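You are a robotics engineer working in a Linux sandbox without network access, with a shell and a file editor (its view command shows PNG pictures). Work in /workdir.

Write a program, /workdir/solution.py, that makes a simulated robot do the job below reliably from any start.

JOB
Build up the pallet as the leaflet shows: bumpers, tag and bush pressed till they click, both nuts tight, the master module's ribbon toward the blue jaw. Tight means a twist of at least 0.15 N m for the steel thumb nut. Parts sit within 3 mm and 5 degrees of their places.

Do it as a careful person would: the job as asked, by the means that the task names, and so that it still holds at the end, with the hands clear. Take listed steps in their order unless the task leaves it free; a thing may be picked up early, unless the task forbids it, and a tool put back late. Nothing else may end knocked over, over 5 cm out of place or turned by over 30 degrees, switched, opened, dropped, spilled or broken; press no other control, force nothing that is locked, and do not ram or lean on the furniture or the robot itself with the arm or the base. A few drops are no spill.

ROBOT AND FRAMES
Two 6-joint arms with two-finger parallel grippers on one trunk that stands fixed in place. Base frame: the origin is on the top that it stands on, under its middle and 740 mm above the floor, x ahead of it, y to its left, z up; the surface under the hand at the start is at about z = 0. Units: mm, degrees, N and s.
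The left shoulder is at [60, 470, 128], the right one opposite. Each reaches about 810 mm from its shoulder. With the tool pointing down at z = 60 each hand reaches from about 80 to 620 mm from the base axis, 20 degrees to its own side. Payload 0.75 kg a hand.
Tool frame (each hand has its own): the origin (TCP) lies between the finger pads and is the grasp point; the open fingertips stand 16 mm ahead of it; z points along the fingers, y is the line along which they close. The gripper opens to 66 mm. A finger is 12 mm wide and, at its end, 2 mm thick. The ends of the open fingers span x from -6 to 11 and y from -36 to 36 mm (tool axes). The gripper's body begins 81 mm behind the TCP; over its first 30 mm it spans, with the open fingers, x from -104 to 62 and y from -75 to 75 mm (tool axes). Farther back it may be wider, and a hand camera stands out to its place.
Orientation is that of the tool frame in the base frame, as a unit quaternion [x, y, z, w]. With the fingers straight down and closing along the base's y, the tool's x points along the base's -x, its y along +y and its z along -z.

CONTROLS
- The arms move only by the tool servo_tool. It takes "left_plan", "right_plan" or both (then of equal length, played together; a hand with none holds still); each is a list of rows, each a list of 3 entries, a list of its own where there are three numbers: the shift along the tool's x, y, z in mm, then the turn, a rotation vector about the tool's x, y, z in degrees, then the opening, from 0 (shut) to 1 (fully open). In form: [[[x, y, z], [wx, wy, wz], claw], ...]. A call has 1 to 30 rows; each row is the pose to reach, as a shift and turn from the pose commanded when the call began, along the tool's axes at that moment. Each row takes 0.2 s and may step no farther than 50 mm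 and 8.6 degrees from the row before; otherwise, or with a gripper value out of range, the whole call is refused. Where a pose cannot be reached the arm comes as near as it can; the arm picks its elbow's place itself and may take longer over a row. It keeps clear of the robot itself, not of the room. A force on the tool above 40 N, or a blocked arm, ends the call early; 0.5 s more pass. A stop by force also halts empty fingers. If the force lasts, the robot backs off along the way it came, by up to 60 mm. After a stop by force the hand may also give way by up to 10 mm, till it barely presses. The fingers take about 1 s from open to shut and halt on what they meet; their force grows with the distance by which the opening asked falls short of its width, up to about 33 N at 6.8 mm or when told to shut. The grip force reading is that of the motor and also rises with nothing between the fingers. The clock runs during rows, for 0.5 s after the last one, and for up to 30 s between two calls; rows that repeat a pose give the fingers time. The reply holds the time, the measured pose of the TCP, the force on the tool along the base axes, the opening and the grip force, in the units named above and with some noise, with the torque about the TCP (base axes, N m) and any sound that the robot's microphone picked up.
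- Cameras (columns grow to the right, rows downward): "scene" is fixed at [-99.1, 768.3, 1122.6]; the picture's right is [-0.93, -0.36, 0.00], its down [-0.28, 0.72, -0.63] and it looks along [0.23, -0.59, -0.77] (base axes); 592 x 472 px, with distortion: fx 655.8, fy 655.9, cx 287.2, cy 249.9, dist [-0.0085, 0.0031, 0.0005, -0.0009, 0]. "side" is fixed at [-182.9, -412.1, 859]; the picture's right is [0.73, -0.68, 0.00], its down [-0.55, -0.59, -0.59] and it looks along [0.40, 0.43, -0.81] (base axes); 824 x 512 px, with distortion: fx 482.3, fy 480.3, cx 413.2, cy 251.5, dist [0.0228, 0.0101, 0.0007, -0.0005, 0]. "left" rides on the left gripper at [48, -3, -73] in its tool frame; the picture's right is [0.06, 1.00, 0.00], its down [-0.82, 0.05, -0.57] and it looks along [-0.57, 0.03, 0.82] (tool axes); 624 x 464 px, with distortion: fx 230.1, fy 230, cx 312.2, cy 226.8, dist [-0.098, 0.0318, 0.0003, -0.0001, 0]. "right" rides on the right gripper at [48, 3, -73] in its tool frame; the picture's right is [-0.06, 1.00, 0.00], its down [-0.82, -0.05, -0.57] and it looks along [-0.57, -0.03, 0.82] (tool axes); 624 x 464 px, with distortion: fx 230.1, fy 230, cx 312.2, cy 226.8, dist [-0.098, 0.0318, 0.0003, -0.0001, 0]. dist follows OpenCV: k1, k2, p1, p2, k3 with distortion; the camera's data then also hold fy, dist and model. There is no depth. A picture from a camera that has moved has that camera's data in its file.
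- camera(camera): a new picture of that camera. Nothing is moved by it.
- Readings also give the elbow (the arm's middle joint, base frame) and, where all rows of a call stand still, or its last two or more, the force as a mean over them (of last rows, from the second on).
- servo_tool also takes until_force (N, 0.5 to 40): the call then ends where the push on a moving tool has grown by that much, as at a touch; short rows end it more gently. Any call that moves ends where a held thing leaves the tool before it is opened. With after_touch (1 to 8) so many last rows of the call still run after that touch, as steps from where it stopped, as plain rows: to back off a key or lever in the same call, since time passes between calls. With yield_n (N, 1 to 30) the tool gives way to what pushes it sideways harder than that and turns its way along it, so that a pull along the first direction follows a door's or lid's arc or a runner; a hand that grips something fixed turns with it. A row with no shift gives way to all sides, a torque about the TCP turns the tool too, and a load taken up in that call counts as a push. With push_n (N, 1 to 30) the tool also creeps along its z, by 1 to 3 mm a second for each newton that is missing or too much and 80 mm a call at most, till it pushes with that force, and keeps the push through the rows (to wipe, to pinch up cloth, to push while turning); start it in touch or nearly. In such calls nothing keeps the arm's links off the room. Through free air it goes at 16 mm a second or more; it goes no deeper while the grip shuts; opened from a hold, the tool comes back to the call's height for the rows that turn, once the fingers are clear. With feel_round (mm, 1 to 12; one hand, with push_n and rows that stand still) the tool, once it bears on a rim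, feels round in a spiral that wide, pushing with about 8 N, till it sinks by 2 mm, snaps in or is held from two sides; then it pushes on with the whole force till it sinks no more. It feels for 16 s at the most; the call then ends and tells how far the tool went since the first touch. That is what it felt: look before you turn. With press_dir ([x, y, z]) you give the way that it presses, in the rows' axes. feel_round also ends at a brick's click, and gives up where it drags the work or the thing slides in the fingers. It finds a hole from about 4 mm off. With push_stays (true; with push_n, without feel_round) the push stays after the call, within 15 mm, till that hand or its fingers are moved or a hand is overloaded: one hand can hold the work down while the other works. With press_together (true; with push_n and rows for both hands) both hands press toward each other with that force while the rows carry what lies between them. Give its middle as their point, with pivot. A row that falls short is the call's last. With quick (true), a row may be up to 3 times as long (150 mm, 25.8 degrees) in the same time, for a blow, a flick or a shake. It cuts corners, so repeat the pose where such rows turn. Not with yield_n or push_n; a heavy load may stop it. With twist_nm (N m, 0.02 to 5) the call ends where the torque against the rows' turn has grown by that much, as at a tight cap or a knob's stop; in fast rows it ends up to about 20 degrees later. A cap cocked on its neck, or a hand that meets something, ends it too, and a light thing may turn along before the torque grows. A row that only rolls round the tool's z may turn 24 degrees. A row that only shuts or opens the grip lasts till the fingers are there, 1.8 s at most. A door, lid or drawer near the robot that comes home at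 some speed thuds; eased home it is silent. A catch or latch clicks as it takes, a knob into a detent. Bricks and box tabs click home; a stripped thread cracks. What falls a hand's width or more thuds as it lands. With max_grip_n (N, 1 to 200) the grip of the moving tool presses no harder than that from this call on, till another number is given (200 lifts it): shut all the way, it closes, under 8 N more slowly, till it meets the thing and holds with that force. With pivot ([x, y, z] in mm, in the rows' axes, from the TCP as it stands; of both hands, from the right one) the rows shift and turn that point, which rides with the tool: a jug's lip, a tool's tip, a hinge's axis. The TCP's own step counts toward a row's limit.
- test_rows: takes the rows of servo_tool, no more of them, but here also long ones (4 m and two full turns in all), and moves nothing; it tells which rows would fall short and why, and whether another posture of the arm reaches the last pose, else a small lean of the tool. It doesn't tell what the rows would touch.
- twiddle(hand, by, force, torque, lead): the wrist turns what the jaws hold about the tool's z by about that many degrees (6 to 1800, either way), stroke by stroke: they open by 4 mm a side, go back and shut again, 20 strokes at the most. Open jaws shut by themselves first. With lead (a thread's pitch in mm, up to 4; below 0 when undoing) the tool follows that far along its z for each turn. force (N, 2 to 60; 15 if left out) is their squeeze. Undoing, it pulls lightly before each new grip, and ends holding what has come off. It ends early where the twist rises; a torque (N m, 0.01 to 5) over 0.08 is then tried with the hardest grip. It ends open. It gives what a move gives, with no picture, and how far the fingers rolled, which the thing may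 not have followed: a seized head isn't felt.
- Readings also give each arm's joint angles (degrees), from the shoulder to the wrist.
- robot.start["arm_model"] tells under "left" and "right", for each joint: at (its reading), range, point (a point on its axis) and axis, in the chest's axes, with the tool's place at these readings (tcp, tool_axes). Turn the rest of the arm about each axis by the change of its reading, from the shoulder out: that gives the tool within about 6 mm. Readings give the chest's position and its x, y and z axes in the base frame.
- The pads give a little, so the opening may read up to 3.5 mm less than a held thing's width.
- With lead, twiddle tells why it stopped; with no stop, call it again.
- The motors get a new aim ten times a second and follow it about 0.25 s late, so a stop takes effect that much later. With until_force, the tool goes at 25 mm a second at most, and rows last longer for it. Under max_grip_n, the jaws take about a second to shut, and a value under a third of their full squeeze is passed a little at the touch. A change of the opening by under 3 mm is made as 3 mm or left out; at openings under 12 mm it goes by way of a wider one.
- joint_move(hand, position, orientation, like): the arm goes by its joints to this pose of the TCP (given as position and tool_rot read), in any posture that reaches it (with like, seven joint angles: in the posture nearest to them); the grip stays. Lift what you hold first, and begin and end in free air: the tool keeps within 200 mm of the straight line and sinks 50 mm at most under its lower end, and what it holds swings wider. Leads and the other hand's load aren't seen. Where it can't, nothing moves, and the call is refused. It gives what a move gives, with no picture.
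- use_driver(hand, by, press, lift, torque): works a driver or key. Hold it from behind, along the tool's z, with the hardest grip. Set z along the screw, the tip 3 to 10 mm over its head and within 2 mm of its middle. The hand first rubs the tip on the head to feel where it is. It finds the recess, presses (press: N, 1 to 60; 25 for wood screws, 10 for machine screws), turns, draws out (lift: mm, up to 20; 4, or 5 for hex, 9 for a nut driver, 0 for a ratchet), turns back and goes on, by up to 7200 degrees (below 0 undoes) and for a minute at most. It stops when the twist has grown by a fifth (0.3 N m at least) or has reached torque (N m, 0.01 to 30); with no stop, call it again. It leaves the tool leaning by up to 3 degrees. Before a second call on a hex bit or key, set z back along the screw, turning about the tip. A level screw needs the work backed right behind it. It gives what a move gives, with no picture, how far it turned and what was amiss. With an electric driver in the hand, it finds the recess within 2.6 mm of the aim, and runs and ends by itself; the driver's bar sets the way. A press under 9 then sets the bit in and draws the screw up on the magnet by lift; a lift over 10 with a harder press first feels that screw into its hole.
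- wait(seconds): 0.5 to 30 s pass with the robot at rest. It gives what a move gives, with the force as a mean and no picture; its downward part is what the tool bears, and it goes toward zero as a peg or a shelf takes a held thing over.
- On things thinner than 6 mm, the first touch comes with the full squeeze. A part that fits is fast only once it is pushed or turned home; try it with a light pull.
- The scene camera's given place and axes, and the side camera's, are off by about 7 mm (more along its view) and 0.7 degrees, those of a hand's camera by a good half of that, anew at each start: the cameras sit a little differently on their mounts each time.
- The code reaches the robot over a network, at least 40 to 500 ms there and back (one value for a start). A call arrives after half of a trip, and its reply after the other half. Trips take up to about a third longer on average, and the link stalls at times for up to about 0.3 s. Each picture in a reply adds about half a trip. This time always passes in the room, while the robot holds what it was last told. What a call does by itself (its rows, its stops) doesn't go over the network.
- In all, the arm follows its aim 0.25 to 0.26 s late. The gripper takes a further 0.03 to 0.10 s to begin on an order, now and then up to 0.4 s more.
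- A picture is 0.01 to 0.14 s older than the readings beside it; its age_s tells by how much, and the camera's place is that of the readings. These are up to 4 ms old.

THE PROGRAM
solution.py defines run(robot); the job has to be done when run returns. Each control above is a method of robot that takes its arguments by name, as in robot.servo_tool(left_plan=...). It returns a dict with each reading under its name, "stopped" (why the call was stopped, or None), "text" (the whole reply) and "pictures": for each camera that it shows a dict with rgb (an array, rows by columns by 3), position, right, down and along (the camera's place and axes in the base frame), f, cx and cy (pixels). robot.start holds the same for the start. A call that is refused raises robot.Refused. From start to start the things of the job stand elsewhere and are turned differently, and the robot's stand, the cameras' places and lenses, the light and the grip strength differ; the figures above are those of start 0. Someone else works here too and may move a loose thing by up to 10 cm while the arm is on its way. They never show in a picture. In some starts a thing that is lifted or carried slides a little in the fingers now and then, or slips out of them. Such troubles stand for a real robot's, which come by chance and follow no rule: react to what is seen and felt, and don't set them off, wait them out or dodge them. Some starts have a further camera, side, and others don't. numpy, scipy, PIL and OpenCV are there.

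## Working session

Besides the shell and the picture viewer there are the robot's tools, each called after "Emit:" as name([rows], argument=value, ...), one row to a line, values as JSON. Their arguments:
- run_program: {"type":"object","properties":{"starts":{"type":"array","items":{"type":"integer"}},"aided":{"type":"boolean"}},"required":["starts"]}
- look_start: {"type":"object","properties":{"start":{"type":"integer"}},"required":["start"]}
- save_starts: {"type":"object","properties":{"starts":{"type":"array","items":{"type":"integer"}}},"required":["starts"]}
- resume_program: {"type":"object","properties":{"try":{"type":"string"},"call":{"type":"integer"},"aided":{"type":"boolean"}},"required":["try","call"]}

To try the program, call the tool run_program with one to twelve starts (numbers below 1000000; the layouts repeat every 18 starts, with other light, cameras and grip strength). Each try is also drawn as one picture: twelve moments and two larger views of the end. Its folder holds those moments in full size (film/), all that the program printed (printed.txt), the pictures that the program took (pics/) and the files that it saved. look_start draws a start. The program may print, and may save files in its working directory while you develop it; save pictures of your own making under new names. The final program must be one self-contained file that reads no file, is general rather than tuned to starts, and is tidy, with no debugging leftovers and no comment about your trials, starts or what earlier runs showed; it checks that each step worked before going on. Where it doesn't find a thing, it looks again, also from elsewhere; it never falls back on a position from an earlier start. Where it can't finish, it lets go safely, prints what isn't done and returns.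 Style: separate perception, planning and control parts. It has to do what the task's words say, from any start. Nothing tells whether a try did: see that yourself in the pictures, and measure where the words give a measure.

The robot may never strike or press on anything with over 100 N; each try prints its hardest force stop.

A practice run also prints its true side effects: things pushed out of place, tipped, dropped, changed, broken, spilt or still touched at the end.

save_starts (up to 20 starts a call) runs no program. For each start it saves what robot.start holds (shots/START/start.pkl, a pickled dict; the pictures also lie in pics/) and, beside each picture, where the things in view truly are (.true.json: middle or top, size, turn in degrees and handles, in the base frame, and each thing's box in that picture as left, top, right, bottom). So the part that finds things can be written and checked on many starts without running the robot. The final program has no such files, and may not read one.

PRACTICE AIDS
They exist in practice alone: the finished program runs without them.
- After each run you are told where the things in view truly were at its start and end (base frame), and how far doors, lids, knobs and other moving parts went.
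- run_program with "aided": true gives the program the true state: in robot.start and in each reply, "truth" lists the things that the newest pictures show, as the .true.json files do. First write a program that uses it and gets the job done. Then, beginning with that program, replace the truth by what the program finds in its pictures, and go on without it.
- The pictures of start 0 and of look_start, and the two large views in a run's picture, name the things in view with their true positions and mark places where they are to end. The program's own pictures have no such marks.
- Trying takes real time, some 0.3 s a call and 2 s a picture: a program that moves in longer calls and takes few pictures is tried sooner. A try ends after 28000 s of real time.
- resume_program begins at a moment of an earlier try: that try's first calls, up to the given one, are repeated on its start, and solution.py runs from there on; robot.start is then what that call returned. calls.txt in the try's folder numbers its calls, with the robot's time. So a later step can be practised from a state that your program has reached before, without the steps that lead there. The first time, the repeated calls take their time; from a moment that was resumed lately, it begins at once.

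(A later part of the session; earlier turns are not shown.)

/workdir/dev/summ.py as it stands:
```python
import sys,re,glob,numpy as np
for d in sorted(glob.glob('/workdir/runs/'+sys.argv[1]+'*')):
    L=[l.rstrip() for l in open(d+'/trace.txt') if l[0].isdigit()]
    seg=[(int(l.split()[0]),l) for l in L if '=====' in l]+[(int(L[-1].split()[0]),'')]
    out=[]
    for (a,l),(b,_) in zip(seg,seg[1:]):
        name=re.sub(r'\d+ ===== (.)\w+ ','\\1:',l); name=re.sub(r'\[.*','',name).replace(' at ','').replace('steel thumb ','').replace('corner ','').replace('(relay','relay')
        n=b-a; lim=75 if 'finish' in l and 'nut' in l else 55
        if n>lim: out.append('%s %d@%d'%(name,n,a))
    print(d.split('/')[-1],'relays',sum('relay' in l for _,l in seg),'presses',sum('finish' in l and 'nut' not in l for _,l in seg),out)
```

Emit:
run_program(starts=[160,161,162,163,164,165,166,167,168,169,170,171], aided=true)

```text
start 160: the program ran to its end; ended at 1164 s after 765 calls; force stops 0; side effects: none; picture: runs/051_start160/film.png
truly, at the start (base frame, mm): switch target middle [286.0, -202.0, 10.0], turned -2.0 degrees; spacer pillar middle [216.0, 290.0, 14.0], turned -115.0 degrees; spacer pillar middle [281.0, -367.0, 14.0], turned -92.0 degrees; nest plate middle [244.0, 200.0, 13.0], turned -115.0 degrees; nest insert middle [352.0, -218.0, 11.0], turned -92.0 degrees; jaw block middle [351.0, -288.0, 15.0], turned -92.0 degrees; master module middle [349.0, -355.0, 18.0], turned 88.0 degrees; lens sleeve middle [161.0, 172.0, 16.0], turned -115.0 degrees; corner bumper middle [157.0, 317.0, 11.0], turned -115.0 degrees; corner bumper middle [216.0, -365.0, 11.0], turned -92.0 degrees; corner bumper middle [132.0, 265.0, 11.0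], turned -115.0 degrees; corner bumper middle [218.0, -307.0, 11.0], turned -92.0 degrees; steel thumb nut middle [191.0, 236.0, 12.0], turned -115.0 degrees; steel thumb nut middle [283.0, -307.0, 12.0], turned -92.0 degrees; data tag middle [106.0, 208.0, 11.0], turned -115.0 degrees; sleeve bush middle [220.0, -245.0, 11.0], turned -92.0 degrees
truly, at the end (base frame, mm): switch target middle [164.0, -84.0, 20.0], turned -90.0 degrees; spacer pillar middle [222.0, -116.0, 24.0], turned 2.0 degrees; spacer pillar middle [221.0, 0.0, 24.0], turned -117.0 degrees; nest plate middle [221.0, -58.0, 42.0], turned -89.0 degrees; nest insert middle [222.0, -45.0, 49.0], turned -89.0 degrees; jaw block middle [222.0, -77.0, 52.0], turned -89.0 degrees; master module middle [222.0, -45.0, 66.0], turned -89.0 degrees; lens sleeve middle [279.0, -57.0, 29.0], turned -113.0 degrees; corner bumper middle [287.0, 9.0, 21.0], turned -40.0 degrees; corner bumper middle [288.0, -123.0, 21.0], turned -122.0 degrees; corner bumper middle [155.0, 8.0, 21.0], turned -146.0 degrees; corner bumper middle [156.0, -124.0, 21.0], turned -60.0 degrees; steel thumb nut middle [222.0, -115.0, 49.0], turned 0.0 degrees; steel thumb nut middle [221.0, 1.0, 49.0], turned -117.0 degrees; data tag middle [164.0, -32.0, 21.0], turned -114.0 degrees; sleeve bush middle [280.0, -57.0, 21.0], turned -91.0 degrees
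The pallet is built up.

start 161: the program ran to its end; ended at 1261 s after 839 calls; force stops 0; side effects: none; picture: runs/051_start161/film.png
truly, at the start (base frame, mm): switch target middle [152.0, -156.0, 10.0], turned 20.0 degrees; spacer pillar middle [324.0, 420.0, 14.0], turned -118.0 degrees; spacer pillar middle [208.0, -311.0, 14.0], turned -70.0 degrees; nest plate middle [346.0, 328.0, 13.0], turned -118.0 degrees; nest insert middle [220.0, -148.0, 11.0], turned -70.0 degrees; jaw block middle [244.0, -213.0, 15.0], turned -70.0 degrees; master module middle [267.0, -276.0, 18.0], turned 110.0 degrees; lens sleeve middle [262.0, 305.0, 16.0], turned -118.0 degrees; corner bumper middle [267.0, 451.0, 11.0], turned -118.0 degrees; corner bumper middle [147.0, -334.0, 11.0], turned -70.0 degrees; corner bumper middle [239.0, 400.0, 11.0], turned -118.0 degrees; corner bumper middle [128.0, -279.0, 11.0], turned -70.0 degrees; steel thumb nut middle [296.0, 367.0, 12.0], turned -118.0 degrees; steel thumb nut middle [188.0, -255.0, 12.0], turned -70.0 degrees; data tag middle [210.0, 345.0, 11.0], turned -118.0 degrees; sleeve bush middle [106.0, -221.0, 11.0], turned -70.0 degrees
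truly, at the end (base frame, mm): switch target middle [214.0, 25.0, 20.0], turned 90.0 degrees; spacer pillar middle [272.0, -8.0, 24.0], turned -70.0 degrees; nest plate middle [272.0, 50.0, 42.0], turned -90.0 degrees; nest insert middle [272.0, 62.0, 49.0], turned -90.0 degrees; jaw block middle [272.0, 31.0, 52.0], turned -90.0 degrees; master module middle [273.0, 61.0, 66.0], turned -90.0 degrees; lens sleeve middle [330.0, 50.0, 29.0], turned -114.0 degrees; corner bumper middle [206.0, -16.0, 21.0], turned -120.0 degrees; corner bumper middle [206.0, 116.0, 21.0], turned 170.0 degrees; corner bumper middle [338.0, 115.0, 21.0], turned -119.0 degrees; corner bumper middle [338.0, -17.0, 21.0], turned -72.0 degrees; steel thumb nut middle [272.0, 108.0, 49.0], turned -143.0 degrees; steel thumb nut middle [272.0, -8.0, 49.0], turned -95.0 degrees; data tag middle [214.0, 76.0, 21.0], turned 137.0 degrees; sleeve bush middle [330.0, 49.0, 21.0], turned 5.0 degrees; white kit tray middle [288.0, 343.0, 4.0], turned -118.0 degrees
Trying again: the lens sleeve isn't where it was seen
The pallet is built up.

start 162: the program ran to its end; ended at 1007 s after 694 calls; force stops 0; side effects: none; picture: runs/051_start162/film.png
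truly, at the start (base frame, mm): switch target middle [201.0, -188.0, 10.0], turned 17.0 degrees; spacer pillar middle [269.0, 376.0, 14.0], turned -70.0 degrees; spacer pillar middle [249.0, -346.0, 14.0], turned -73.0 degrees; nest plate middle [352.0, 331.0, 13.0], turned -70.0 degrees; nest insert middle [269.0, -183.0, 11.0], turned -73.0 degrees; jaw block middle [290.0, -249.0, 15.0], turned -73.0 degrees; master module middle [310.0, -313.0, 18.0], turned 107.0 degrees; lens sleeve middle [313.0, 254.0, 16.0], turned -70.0 degrees; corner bumper middle [208.0, 354.0, 11.0], turned -70.0 degrees; corner bumper middle [187.0, -365.0, 11.0], turned -73.0 degrees; corner bumper middle [228.0, 299.0, 11.0], turned -70.0 degrees; corner bumper middle [170.0, -309.0, 11.0], turned -73.0 degrees; steel thumb nut middle [289.0, 320.0, 12.0], turned -70.0 degrees; steel thumb nut middle [232.0, -288.0, 12.0], turned -73.0 degrees; data tag middle [249.0, 241.0, 11.0], turned -70.0 degrees; sleeve bush middle [152.0, -250.0, 11.0], turned -73.0 degrees
truly, at the end (base frame, mm): switch target middle [212.0, -27.0, 20.0], turned 90.0 degrees; spacer pillar middle [270.0, 56.0, 24.0], turned -72.0 degrees; spacer pillar middle [269.0, -60.0, 24.0], turned -75.0 degrees; nest plate middle [270.0, -2.0, 42.0], turned -90.0 degrees; nest insert middle [270.0, 9.0, 49.0], turned -90.0 degrees; jaw block middle [270.0, -21.0, 52.0], turned -90.0 degrees; master module middle [270.0, 10.0, 66.0], turned -90.0 degrees; lens sleeve middle [328.0, -2.0, 29.0], turned -73.0 degrees; corner bumper middle [335.0, 64.0, 21.0], turned -42.0 degrees; corner bumper middle [203.0, -68.0, 21.0], turned 76.0 degrees; corner bumper middle [203.0, 64.0, 21.0], turned -103.0 degrees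; corner bumper middle [335.0, -68.0, 21.0], turned -120.0 degrees; steel thumb nut middle [269.0, 56.0, 49.0], turned -95.0 degrees; steel thumb nut middle [269.0, -60.0, 49.0], turned -102.0 degrees; data tag middle [211.0, 24.0, 21.0], turned -86.0 degrees; sleeve bush middle [327.0, -2.0, 21.0], turned -80.0 degrees
The pallet is built up.

start 163: the program ran to its end; ended at 1251 s after 802 calls; force stops 0; side effects: none; picture: runs/051_start163/film.png
truly, at the start (base frame, mm): switch target middle [217.0, -113.0, 10.0], turned 13.0 degrees; spacer pillar middle [289.0, 414.0, 14.0], turned -92.0 degrees; spacer pillar middle [253.0, -274.0, 14.0], turned -77.0 degrees; nest plate middle [350.0, 342.0, 13.0], turned -92.0 degrees; nest insert middle [286.0, -113.0, 11.0], turned -77.0 degrees; jaw block middle [301.0, -182.0, 15.0], turned -77.0 degrees; master module middle [316.0, -247.0, 18.0], turned 103.0 degrees; lens sleeve middle [285.0, 284.0, 16.0], turned -92.0 degrees; corner bumper middle [224.0, 416.0, 11.0], turned -92.0 degrees; corner bumper middle [190.0, -288.0, 11.0], turned -77.0 degrees; corner bumper middle [222.0, 358.0, 11.0], turned -92.0 degrees; corner bumper middle [177.0, -232.0, 11.0], turned -77.0 degrees; steel thumb nut middle [287.0, 354.0, 12.0], turned -92.0 degrees; steel thumb nut middle [240.0, -216.0, 12.0], turned -77.0 degrees; data tag middle [220.0, 296.0, 11.0], turned -92.0 degrees; sleeve bush middle [164.0, -171.0, 11.0], turned -77.0 degrees
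truly, at the end (base frame, mm): switch target middle [215.0, 76.0, 20.0], turned 92.0 degrees; spacer pillar middle [271.0, 161.0, 24.0], turned -91.0 degrees; spacer pillar middle [273.0, 45.0, 24.0], turned -77.0 degrees; nest plate middle [273.0, 103.0, 42.0], turned -89.0 degrees; nest insert middle [272.0, 114.0, 49.0], turned -89.0 degrees; jaw block middle [273.0, 84.0, 52.0], turned -89.0 degrees; master module middle [272.0, 114.0, 66.0], turned -89.0 degrees; lens sleeve middle [330.0, 104.0, 29.0], turned -91.0 degrees; corner bumper middle [337.0, 171.0, 21.0], turned -45.0 degrees; corner bumper middle [208.0, 36.0, 21.0], turned -46.0 degrees; corner bumper middle [340.0, 39.0, 21.0], turned -91.0 degrees; corner bumper middle [205.0, 168.0, 21.0], turned -74.0 degrees; steel thumb nut middle [271.0, 161.0, 49.0], turned -118.0 degrees; steel thumb nut middle [274.0, 45.0, 49.0], turned -112.0 degrees; data tag middle [214.0, 128.0, 21.0], turned -106.0 degrees; sleeve bush middle [330.0, 105.0, 21.0], turned -65.0 degrees
The pallet is built up.

start 164: the program ran to its end; ended at 1328 s after 769 calls; force stops 0; side effects: none; picture: runs/051_start164/film.png
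truly, at the start (base frame, mm): switch target middle [249.0, -205.0, 10.0], turned 6.0 degrees; spacer pillar middle [165.0, 294.0, 14.0], turned -68.0 degrees; spacer pillar middle [267.0, -369.0, 14.0], turned -84.0 degrees; nest plate middle [250.0, 253.0, 13.0], turned -68.0 degrees; nest insert middle [317.0, -213.0, 11.0], turned -84.0 degrees; jaw block middle [325.0, -282.0, 15.0], turned -84.0 degrees; master module middle [333.0, -349.0, 18.0], turned 96.0 degrees; lens sleeve middle [214.0, 174.0, 16.0], turned -68.0 degrees; corner bumper middle [105.0, 270.0, 11.0], turned -68.0 degrees; corner bumper middle [203.0, -377.0, 11.0], turned -84.0 degrees; corner bumper middle [127.0, 216.0, 11.0], turned -68.0 degrees; corner bumper middle [196.0, -319.0, 11.0], turned -84.0 degrees; steel thumb nut middle [188.0, 239.0, 12.0], turned -68.0 degrees; steel thumb nut middle [261.0, -310.0, 12.0], turned -84.0 degrees; data tag middle [150.0, 159.0, 11.0], turned -68.0 degrees; sleeve bush middle [189.0, -257.0, 11.0], turned -84.0 degrees
truly, at the end (base frame, mm): switch target middle [165.0, -81.0, 20.0], turned 90.0 degrees; spacer pillar middle [222.0, -113.0, 24.0], turned 125.0 degrees; spacer pillar middle [222.0, 3.0, 24.0], turned -83.0 degrees; nest plate middle [223.0, -56.0, 42.0], turned -90.0 degrees; nest insert middle [223.0, -44.0, 49.0], turned -90.0 degrees; jaw block middle [223.0, -75.0, 52.0], turned -90.0 degrees; master module middle [223.0, -44.0, 66.0], turned -90.0 degrees; lens sleeve middle [280.0, -55.0, 29.0], turned -69.0 degrees; corner bumper middle [288.0, -121.0, 21.0], turned 102.0 degrees; corner bumper middle [288.0, 11.0, 21.0], turned -87.0 degrees; corner bumper middle [156.0, 11.0, 21.0], turned -82.0 degrees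; corner bumper middle [156.0, -121.0, 21.0], turned -58.0 degrees; steel thumb nut middle [222.0, -113.0, 49.0], turned 27.0 degrees; steel thumb nut middle [222.0, 3.0, 49.0], turned -103.0 degrees; data tag middle [164.0, -29.0, 21.0], turned -68.0 degrees; sleeve bush middle [280.0, -55.0, 21.0], turned -81.0 degrees
The pallet is built up.

start 165: the program ran to its end; ended at 1184 s after 791 calls; force stops 0; side effects: none; picture: runs/051_start165/film.png
truly, at the start (base frame, mm): switch target middle [239.0, -94.0, 10.0], turned 7.0 degrees; spacer pillar middle [331.0, 481.0, 14.0], turned -102.0 degrees; spacer pillar middle [257.0, -258.0, 14.0], turned -83.0 degrees; nest plate middle [379.0, 400.0, 13.0], turned -102.0 degrees; nest insert middle [307.0, -101.0, 11.0], turned -83.0 degrees; jaw block middle [315.0, -171.0, 15.0], turned -83.0 degrees; master module middle [323.0, -238.0, 18.0], turned 97.0 degrees; lens sleeve middle [305.0, 354.0, 16.0], turned -102.0 degrees; corner bumper middle [268.0, 494.0, 11.0], turned -102.0 degrees; corner bumper middle [193.0, -266.0, 11.0], turned -83.0 degrees; corner bumper middle [256.0, 437.0, 11.0], turned -102.0 degrees; corner bumper middle [186.0, -208.0, 11.0], turned -83.0 degrees; steel thumb nut middle [319.0, 422.0, 12.0], turned -102.0 degrees; steel thumb nut middle [251.0, -199.0, 12.0], turned -83.0 degrees; data tag middle [244.0, 377.0, 11.0], turned -102.0 degrees; sleeve bush middle [179.0, -146.0, 11.0], turned -83.0 degrees
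truly, at the end (base frame, mm): switch target middle [211.0, 81.0, 20.0], turned 90.0 degrees; spacer pillar middle [269.0, 165.0, 24.0], turned -102.0 degrees; spacer pillar middle [268.0, 49.0, 24.0], turned -85.0 degrees; nest plate middle [269.0, 107.0, 42.0], turned -90.0 degrees; nest insert middle [269.0, 118.0, 49.0], turned -90.0 degrees; jaw block middle [269.0, 87.0, 52.0], turned 90.0 degrees; master module middle [268.0, 118.0, 66.0], turned -90.0 degrees; lens sleeve middle [326.0, 107.0, 29.0], turned -104.0 degrees; corner bumper middle [202.0, 173.0, 21.0], turned -103.0 degrees; corner bumper middle [334.0, 173.0, 21.0], turned -53.0 degrees; corner bumper middle [202.0, 41.0, 21.0], turned -131.0 degrees; corner bumper middle [334.0, 41.0, 21.0], turned -84.0 degrees; steel thumb nut middle [268.0, 165.0, 49.0], turned -126.0 degrees; steel thumb nut middle [268.0, 49.0, 49.0], turned -107.0 degrees; data tag middle [210.0, 133.0, 21.0], turned -72.0 degrees; sleeve bush middle [326.0, 107.0, 21.0], turned -73.0 degrees
Trying again: the jaw block isn't where it was seen
The pallet is built up.

start 166: the program ran to its end; ended at 1223 s after 764 calls; force stops 0; side effects: none; picture: runs/051_start166/film.png
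truly, at the start (base frame, mm): switch target middle [256.0, -320.0, 10.0], turned 8.0 degrees; spacer pillar middle [211.0, 241.0, 14.0], turned -102.0 degrees; spacer pillar middle [280.0, -483.0, 14.0], turned -82.0 degrees; nest plate middle [258.0, 159.0, 13.0], turned -102.0 degrees; nest insert middle [324.0, -325.0, 11.0], turned -82.0 degrees; jaw block middle [334.0, -394.0, 15.0], turned -82.0 degrees; master module middle [344.0, -460.0, 18.0], turned 98.0 degrees; lens sleeve middle [184.0, 114.0, 16.0], turned -102.0 degrees; corner bumper middle [148.0, 255.0, 11.0], turned -102.0 degrees; corner bumper middle [215.0, -492.0, 11.0], turned -82.0 degrees; corner bumper middle [135.0, 198.0, 11.0], turned -102.0 degrees; corner bumper middle [207.0, -435.0, 11.0], turned -82.0 degrees; steel thumb nut middle [198.0, 183.0, 12.0], turned -102.0 degrees; steel thumb nut middle [271.0, -424.0, 12.0], turned -82.0 degrees; data tag middle [122.0, 138.0, 11.0], turned -102.0 degrees; sleeve bush middle [198.0, -374.0, 11.0], turned -82.0 degrees
truly, at the end (base frame, mm): switch target middle [214.0, -129.0, 20.0], turned 89.0 degrees; spacer pillar middle [271.0, -162.0, 24.0], turned -82.0 degrees; nest plate middle [272.0, -104.0, 42.0], turned -91.0 degrees; nest insert middle [273.0, -92.0, 49.0], turned -91.0 degrees; jaw block middle [272.0, -122.0, 52.0], turned -91.0 degrees; master module middle [273.0, -91.0, 66.0], turned -91.0 degrees; lens sleeve middle [330.0, -105.0, 29.0], turned -117.0 degrees; corner bumper middle [208.0, -37.0, 21.0], turned -120.0 degrees; corner bumper middle [340.0, -40.0, 21.0], turned -35.0 degrees; corner bumper middle [205.0, -169.0, 21.0], turned -177.0 degrees; corner bumper middle [337.0, -172.0, 21.0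], turned -157.0 degrees; steel thumb nut middle [273.0, -46.0, 49.0], turned -124.0 degrees; steel thumb nut middle [271.0, -162.0, 49.0], turned -104.0 degrees; data tag middle [215.0, -77.0, 21.0], turned -104.0 degrees; sleeve bush middle [330.0, -105.0, 21.0], turned -99.0 degrees; grey kit tray middle [272.0, -398.0, 4.0], turned -82.0 degrees
The pallet is built up.

start 167: the program ran to its end; ended at 1013 s after 693 calls; force stops 0; side effects: none; picture: runs/051_start167/film.png
truly, at the start (base frame, mm): switch target middle [260.0, -208.0, 10.0], turned 23.0 degrees; spacer pillar middle [267.0, 385.0, 14.0], turned -92.0 degrees; spacer pillar middle [324.0, -360.0, 14.0], turned -67.0 degrees; nest plate middle [327.0, 312.0, 13.0], turned -92.0 degrees; nest insert middle [328.0, -196.0, 11.0], turned -67.0 degrees; jaw block middle [355.0, -261.0, 15.0], turned -67.0 degrees; master module middle [381.0, -322.0, 18.0], turned 113.0 degrees; lens sleeve middle [262.0, 255.0, 16.0], turned -92.0 degrees; corner bumper middle [202.0, 387.0, 11.0], turned -92.0 degrees; corner bumper middle [264.0, -386.0, 11.0], turned -67.0 degrees; corner bumper middle [200.0, 329.0, 11.0], turned -92.0 degrees; corner bumper middle [242.0, -332.0, 11.0], turned -67.0 degrees; steel thumb nut middle [265.0, 325.0, 12.0], turned -92.0 degrees; steel thumb nut middle [301.0, -305.0, 12.0], turned -67.0 degrees; data tag middle [197.0, 267.0, 11.0], turned -92.0 degrees; sleeve bush middle [218.0, -275.0, 11.0], turned -67.0 degrees
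truly, at the end (base frame, mm): switch target middle [214.0, -24.0, 20.0], turned 89.0 degrees; spacer pillar middle [273.0, 59.0, 24.0], turned -14.0 degrees; spacer pillar middle [271.0, -57.0, 24.0], turned -68.0 degrees; nest plate middle [272.0, 1.0, 42.0], turned -91.0 degrees; nest insert middle [273.0, 13.0, 49.0], turned -91.0 degrees; jaw block middle [272.0, -19.0, 52.0], turned -91.0 degrees; master module middle [273.0, 13.0, 66.0], turned -91.0 degrees; lens sleeve middle [329.0, 0.0, 29.0], turned -93.0 degrees; corner bumper middle [339.0, 66.0, 21.0], turned -33.0 degrees; corner bumper middle [205.0, -64.0, 21.0], turned -98.0 degrees; corner bumper middle [207.0, 68.0, 21.0], turned 177.0 degrees; corner bumper middle [337.0, -66.0, 21.0], turned -69.0 degrees; steel thumb nut middle [273.0, 59.0, 49.0], turned -120.0 degrees; steel thumb nut middle [271.0, -57.0, 49.0], turned -97.0 degrees; data tag middle [214.0, 28.0, 21.0], turned -108.0 degrees; sleeve bush middle [330.0, 0.0, 21.0], turned -74.0 degrees
Trying again: the spacer pillar isn't where it was seen
The pallet is built up.

start 168: the program ran to its end; ended at 1536 s after 1029 calls; force stops 0; side effects: none; picture: runs/051_start168/film.png
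truly, at the start (base frame, mm): switch target middle [244.0, -126.0, 10.0], turned 25.0 degrees; spacer pillar middle [267.0, 460.0, 14.0], turned -90.0 degrees; spacer pillar middle [313.0, -276.0, 14.0], turned -65.0 degrees; nest plate middle [331.0, 390.0, 13.0], turned -90.0 degrees; nest insert middle [311.0, -112.0, 11.0], turned -65.0 degrees; jaw block middle [341.0, -176.0, 15.0], turned -65.0 degrees; master module middle [368.0, -236.0, 18.0], turned 115.0 degrees; lens sleeve middle [268.0, 330.0, 16.0], turned -90.0 degrees; corner bumper middle [202.0, 459.0, 11.0], turned -90.0 degrees; corner bumper middle [254.0, -303.0, 11.0], turned -65.0 degrees; corner bumper middle [203.0, 401.0, 11.0], turned -90.0 degrees; corner bumper middle [230.0, -251.0, 11.0], turned -65.0 degrees; steel thumb nut middle [268.0, 400.0, 12.0], turned -90.0 degrees; steel thumb nut middle [288.0, -222.0, 12.0], turned -65.0 degrees; data tag middle [203.0, 339.0, 11.0], turned -90.0 degrees; sleeve bush middle [204.0, -194.0, 11.0], turned -65.0 degrees
truly, at the end (base frame, mm): switch target middle [217.0, 70.0, 20.0], turned 91.0 degrees; spacer pillar middle [274.0, 39.0, 24.0], turned -66.0 degrees; nest plate middle [274.0, 97.0, 42.0], turned -90.0 degrees; nest insert middle [311.0, -112.0, 11.0], turned -65.0 degrees; jaw block middle [341.0, -176.0, 15.0], turned -65.0 degrees; master module middle [368.0, -236.0, 18.0], turned 115.0 degrees; lens sleeve middle [268.0, 330.0, 16.0], turned -90.0 degrees; corner bumper middle [339.0, 163.0, 21.0], turned -44.0 degrees; corner bumper middle [341.0, 31.0, 21.0], turned -65.0 degrees; corner bumper middle [209.0, 30.0, 21.0], turned -179.0 degrees; corner bumper middle [207.0, 162.0, 21.0], turned 40.0 degrees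; steel thumb nut middle [274.0, 155.0, 49.0], turned -117.0 degrees; steel thumb nut middle [275.0, 39.0, 49.0], turned -88.0 degrees; data tag middle [216.0, 122.0, 21.0], turned -120.0 degrees; sleeve bush middle [332.0, 97.0, 21.0], turned -50.0 degrees; white kit tray middle [273.0, 375.0, 4.0], turned -90.0 degrees
Trying again: the corner bumper isn't where it was seen
Trying again: the nest insert isn't where it was seen
Trying again: the nest insert isn't where it was seen
Trying again: the nest insert isn't where it was seen
Trying again: the nest insert isn't where it was seen
Trying again: the nest insert isn't where it was seen
Trying again: the nest insert isn't where it was seen
Trying again: the nest insert isn't where it was seen
Trying again: the nest insert isn't where it was seen
Trying again: the nest insert isn't where it was seen
Trying again: the nest insert isn't where it was seen
Trying again: the nest insert isn't where it was seen
Giving up: too many setbacks
Not done: nest insert at (-11.75, 0), jaw block at (19.25, 0), master module at (-11.75, 0), lens sleeve at (0, 58)

start 169: the program ran to its end; ended at 1110 s after 754 calls; force stops 0; side effects: none; picture: runs/051_start169/film.png
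truly, at the start (base frame, mm): switch target middle [243.0, -143.0, 10.0], turned -3.0 degrees; spacer pillar middle [311.0, 384.0, 14.0], turned -90.0 degrees; spacer pillar middle [235.0, -308.0, 14.0], turned -93.0 degrees; nest plate middle [374.0, 314.0, 13.0], turned -90.0 degrees; nest insert middle [309.0, -161.0, 11.0], turned -93.0 degrees; jaw block middle [306.0, -231.0, 15.0], turned -93.0 degrees; master module middle [303.0, -298.0, 18.0], turned 87.0 degrees; lens sleeve middle [311.0, 254.0, 16.0], turned -90.0 degrees; corner bumper middle [246.0, 384.0, 11.0], turned -90.0 degrees; corner bumper middle [170.0, -304.0, 11.0], turned -93.0 degrees; corner bumper middle [246.0, 326.0, 11.0], turned -90.0 degrees; corner bumper middle [173.0, -246.0, 11.0], turned -93.0 degrees; steel thumb nut middle [311.0, 324.0, 12.0], turned -90.0 degrees; steel thumb nut middle [238.0, -248.0, 12.0], turned -93.0 degrees; data tag middle [246.0, 264.0, 11.0], turned -90.0 degrees; sleeve bush middle [176.0, -184.0, 11.0], turned -93.0 degrees
truly, at the end (base frame, mm): switch target middle [212.0, 30.0, 20.0], turned -90.0 degrees; spacer pillar middle [271.0, 114.0, 24.0], turned -90.0 degrees; spacer pillar middle [269.0, -2.0, 24.0], turned -93.0 degrees; nest plate middle [270.0, 56.0, 42.0], turned -90.0 degrees; nest insert middle [270.0, 68.0, 49.0], turned -90.0 degrees; jaw block middle [270.0, 37.0, 52.0], turned -90.0 degrees; master module middle [270.0, 68.0, 66.0], turned -90.0 degrees; lens sleeve middle [328.0, 55.0, 29.0], turned -90.0 degrees; corner bumper middle [337.0, 121.0, 21.0], turned -91.0 degrees; corner bumper middle [336.0, -11.0, 21.0], turned -103.0 degrees; corner bumper middle [205.0, 122.0, 21.0], turned -121.0 degrees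; corner bumper middle [204.0, -10.0, 21.0], turned -78.0 degrees; steel thumb nut middle [270.0, 114.0, 49.0], turned -114.0 degrees; steel thumb nut middle [270.0, -2.0, 49.0], turned -116.0 degrees; data tag middle [212.0, 82.0, 21.0], turned -106.0 degrees; sleeve bush middle [328.0, 55.0, 21.0], turned -77.0 degrees
Trying again: the corner bumper isn't where it was seen
Trying again: the sleeve bush at (0, 58) doesn't click
The pallet is built up.

start 170: the program ran to its end; ended at 1652 s after 1048 calls; force stops 0; side effects: none; picture: runs/051_start170/film.png
truly, at the start (base frame, mm): switch target middle [195.0, -124.0, 10.0], turned 23.0 degrees; spacer pillar middle [268.0, 474.0, 14.0], turned -91.0 degrees; spacer pillar middle [260.0, -275.0, 14.0], turned -67.0 degrees; nest plate middle [330.0, 403.0, 13.0], turned -91.0 degrees; nest insert middle [262.0, -111.0, 11.0], turned -67.0 degrees; jaw block middle [290.0, -175.0, 15.0], turned -67.0 degrees; master module middle [316.0, -237.0, 18.0], turned 113.0 degrees; lens sleeve middle [266.0, 344.0, 16.0], turned -91.0 degrees; corner bumper middle [203.0, 475.0, 11.0], turned -91.0 degrees; corner bumper middle [200.0, -301.0, 11.0], turned -67.0 degrees; corner bumper middle [202.0, 417.0, 11.0], turned -91.0 degrees; corner bumper middle [177.0, -248.0, 11.0], turned -67.0 degrees; steel thumb nut middle [267.0, 414.0, 12.0], turned -91.0 degrees; steel thumb nut middle [236.0, -220.0, 12.0], turned -67.0 degrees; data tag middle [201.0, 355.0, 11.0], turned -91.0 degrees; sleeve bush middle [153.0, -191.0, 11.0], turned -67.0 degrees
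truly, at the end (base frame, mm): switch target middle [212.0, 78.0, 20.0], turned 91.0 degrees; spacer pillar middle [269.0, 162.0, 24.0], turned -91.0 degrees; spacer pillar middle [270.0, 46.0, 24.0], turned -66.0 degrees; nest plate middle [270.0, 104.0, 42.0], turned -89.0 degrees; nest insert middle [270.0, 115.0, 49.0], turned -89.0 degrees; jaw block middle [270.0, 84.0, 52.0], turned -89.0 degrees; master module middle [270.0, 115.0, 66.0], turned -89.0 degrees; lens sleeve middle [327.0, 105.0, 29.0], turned -91.0 degrees; corner bumper middle [334.0, 171.0, 21.0], turned -31.0 degrees; corner bumper middle [204.0, 37.0, 21.0], turned -35.0 degrees; corner bumper middle [336.0, 39.0, 21.0], turned -105.0 degrees; corner bumper middle [202.0, 169.0, 21.0], turned -37.0 degrees; steel thumb nut middle [269.0, 162.0, 49.0], turned -112.0 degrees; steel thumb nut middle [270.0, 46.0, 49.0], turned -87.0 degrees; data tag middle [211.0, 129.0, 21.0], turned 135.0 degrees; sleeve bush middle [327.0, 105.0, 21.0], turned -49.0 degrees
Trying again: the corner bumper isn't where it was seen
Trying again: the nest plate at (0, 0) doesn't go in
The pallet is built up.

start 171: the program ran to its end; ended at 1012 s after 706 calls; force stops 0; side effects: none; picture: runs/051_start171/film.png
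truly, at the start (base frame, mm): switch target middle [279.0, -217.0, 10.0], turned 2.0 degrees; spacer pillar middle [298.0, 333.0, 14.0], turned -110.0 degrees; spacer pillar middle [285.0, -382.0, 14.0], turned -88.0 degrees; nest plate middle [333.0, 246.0, 13.0], turned -110.0 degrees; nest insert middle [347.0, -229.0, 11.0], turned -88.0 degrees; jaw block middle [349.0, -299.0, 15.0], turned -88.0 degrees; master module middle [351.0, -366.0, 18.0], turned 92.0 degrees; lens sleeve middle [253.0, 211.0, 16.0], turned -110.0 degrees; corner bumper middle [236.0, 355.0, 11.0], turned -110.0 degrees; corner bumper middle [220.0, -384.0, 11.0], turned -88.0 degrees; corner bumper middle [217.0, 301.0, 11.0], turned -110.0 degrees; corner bumper middle [218.0, -326.0, 11.0], turned -88.0 degrees; steel thumb nut middle [277.0, 277.0, 12.0], turned -110.0 degrees; steel thumb nut middle [283.0, -322.0, 12.0], turned -88.0 degrees; data tag middle [195.0, 243.0, 11.0], turned -110.0 degrees; sleeve bush middle [216.0, -264.0, 11.0], turned -88.0 degrees
truly, at the end (base frame, mm): switch target middle [215.0, -27.0, 20.0], turned 91.0 degrees; spacer pillar middle [274.0, -58.0, 24.0], turned -86.0 degrees; nest plate middle [273.0, 0.0, 42.0], turned -89.0 degrees; nest insert middle [273.0, 12.0, 49.0], turned -89.0 degrees; jaw block middle [273.0, -20.0, 52.0], turned -89.0 degrees; master module middle [273.0, 13.0, 66.0], turned -89.0 degrees; lens sleeve middle [330.0, 0.0, 29.0], turned -109.0 degrees; corner bumper middle [338.0, 66.0, 21.0], turned -129.0 degrees; corner bumper middle [340.0, -66.0, 21.0], turned -133.0 degrees; corner bumper middle [206.0, 64.0, 21.0], turned -123.0 degrees; corner bumper middle [208.0, -68.0, 21.0], turned -56.0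 degrees; steel thumb nut middle [272.0, 57.0, 49.0], turned -130.0 degrees; steel thumb nut middle [273.0, -59.0, 49.0], turned -109.0 degrees; data tag middle [214.0, 24.0, 21.0], turned -109.0 degrees; sleeve bush middle [331.0, 0.0, 21.0], turned -85.0 degrees; grey kit tray middle [287.0, -296.0, 4.0], turned -88.0 degrees
Trying again: the corner bumper isn't where it was seen
The pallet is built up.
```

```bash
cd /workdir; python3 dev/summ.py 051; awk '/=====.*nest insert/{p=1} p' runs/051_start168/trace.txt | cut -c1-170 | grep -v "found $" | head -50
```

```text
051_start160 relays 2 presses 2 ['r:spacer pillar(-58, 0)  60@271']
051_start161 relays 3 presses 3 ['l:finish nut(58, 0) 76@503']
051_start162 relays 0 presses 1 []
051_start163 relays 5 presses 1 []
051_start164 relays 3 presses 1 []
051_start165 relays 6 presses 1 []
051_start166 relays 3 presses 1 []
051_start167 relays 0 presses 1 []
051_start168 relays 13 presses 2 ['r:spacer pillar(58, 0)  78@357', 'l:nest plate(0, 0)  67@435']
051_start169 relays 3 presses 2 []
051_start170 relays 6 presses 2 ['l:nest plate(0, 0)  183@386', 'l:finish nut(-58, 0) 77@648']
051_start171 relays 0 presses 1 []
```

```bash
cd /workdir; awk '/=====.*sleeve bush/{p=1} /=====.*pillar/{p=0} p' runs/051_start169/trace.txt | grep -v "  low" | cut -c1-160 | head -50; echo; awk '/=====.*nest plate/{p=1} /=====.*nut/{p=0} p' runs/051_start170/trace.txt | grep -v "  low" | cut -c1-160 | head -60
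```

```text
235 ===== left sleeve bush at (0, 58) [149.8 63.5 -0.3] 9.40
239 again sleeve bush 0.74 92 [0.6 0.6 -1.3 0.5 -0.4 0.0]
241 again sleeve bush 0.80 127 [-0.3 -0.4 0.8 -0.1 -0.5 -0.0]
244 closed 20.40 [0.0 1.3 1.2 -0.3 -0.1 -0.2]
248 held (0.82 0.83) 123 [-0.0 -0.0 1.1 -0.5 -1.1 -0.0]
251 still 0.80 0.82
262 seated e bush [0.6 -0.5 -0.5]
268 at seat ((0.76 93 [0.1 0.2 0.8 2.0 -0.2 0.0]) (0.78 91 [0.1 0.2 1.1 2.5 -0.3 0.0]))
268 TRUTH [4.4 -1.0] (15.00 29.00) 0 -76.00
268 STATE
268 ===== left finish sleeve bush at (0, 58)
274   press [0.5 0.7 1.3] 6.94 None
275   press [1.0 0.5 1.2] 9.76 None
276   press [1.8 -0.5 0.2] 14.77 None
277   press [1.9 -0.6 0.1] 20.10 None
278   press [1.9 -0.6 0.1] 20.27 None
279   press [2.0 -0.8 -0.0] 25.68 None
280   press [2.0 -1.0 -0.1] 29.93 None
281   press [1.7 -1.2 -0.3] 32.77 None
282   press [1.8 -1.5 -0.4] 38.13 None
282 pushed [1.8 -1.5 -0.4] 39.76 None
285 at seat ((0.74 89 [-0.3 0.6 0.7 2.2 0.4 0.0]) (0.75 89 [-0.4 0.9 0.7 3.6 1.1 0.0]))
285 TRUTH [4.4 -0.5] (15.00 29.00) 0 -77.00
285 PRINT Trying again: the sleeve bush at (0, 58) doesn't click
285 STATE
285 ===== left finish sleeve bush at (0, 58)
291   press [0.6 0.4 1.5] 9.85 None
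292   press [0.6 0.2 1.4] 15.37 None
293   press [0.6 0.2 1.2] 18.81 None
294   press [0.6 0.1 1.1] 22.91 None
295   press [0.6 0.1 1.1] 23.75 None
296   press [0.4 0.0 -0.0] 26.55 snap
296 pushed [0.4 0.0 -0.0] 28.20 snap
299 at seat ((0.77 89 [-0.0 0.5 -0.2 2.4 0.2 -0.0]) (0.72 99 [-1.2 -1.3 3.1 1.0 6.4 -0.0]))
299 TRUTH [4.2 -1.3] (14.00 28.00) 0 -77.00
299 STATE

386 ===== left nest plate at (0, 0) [334.1 408.6 5.4] 11.04
390 again nest plate 0.59 227 [5.9 -1.2 -1.7 -0.0 0.0 -1.7]
392 again nest plate 0.57 280 [0.1 0.3 0.2 -0.2 0.0 -0.0]
395 closed 53.50 [0.1 0.2 0.4 -0.2 -0.1 0.1]
398 held (0.75 0.75) 275 [-0.4 -0.1 0.4 -0.0 -0.3 0.2]
401 still 0.80 0.75
413 seated  plate [0.1 -0.4 8.4]
418 still 0.77 0.75
429 seated  plate [0.0 0.0 8.1]
434 still 0.82 0.75
445 seated  plate [0.4 0.5 8.2]
451 still 0.54 0.75
451 held (0.83 0.82) 274 [-0.3 -0.0 0.6 0.1 -1.0 0.1]
464 seated  plate [0.3 -0.2 8.3]
469 still 0.59 0.83
469 held (0.82 0.82) 276 [-0.4 -0.1 0.6 0.1 -0.2 0.1]
469 pallet left 0.89 148 3.21
479 seated  plate [0.5 0.2 8.0]
484 still 0.24 0.82
484 held (0.85 0.85) 270 [-0.4 -0.1 0.7 0.0 -2.4 0.1]
497 seated  plate [0.2 -0.1 7.9]
502 still 0.34 0.85
502 held (0.85 0.85) 275 [-0.6 -0.0 0.8 -0.1 -0.6 0.1]
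516 seated  plate [0.4 -0.3 7.8]
522 still 0.38 0.85
522 held (0.84 0.84) 273 [-0.6 -0.1 0.9 -0.1 -1.8 0.1]
534 seated  plate [0.1 0.5 8.0]
540 still 0.68 0.84
554 seated  plate [0.5 0.2 7.8]
557 PRINT Trying again: the nest plate at (0, 0) doesn't go in
557 STATE
561 still 0.55 0.84
561 held (0.62 0.62) 274 [-0.6 -0.0 0.9 0.0 -1.6 0.1]
569 ===== left nest plate at (0, 0) [332.6 403.2 3.9] 7.36
571 again nest plate 0.58 228 [0.8 0.1 -0.6 0.1 0.3 -0.3]
573 again nest plate 0.56 279 [-0.4 0.3 0.3 -0.2 0.1 0.0]
576 closed 53.50 [-0.0 -0.6 0.3 0.1 -0.1 -0.0]
579 held (0.75 0.75) 275 [-0.1 -0.1 0.3 -0.4 -0.3 0.1]
582 still 0.81 0.75
595 seated  plate [0.1 -0.1 8.3]
601 still 0.83 0.75
610 seated  plate [0.3 0.3 -0.2]
614 at seat ((0.95 233 [0.5 0.8 -0.1 -0.2 0.0 0.1]) (0.95 233 [0.5 0.8 -0.0 -0.2 0.0 0.1]))
614 TRUTH [0.9 0.3] (34.00 51.00) 0 -90.00
614 STATE
```

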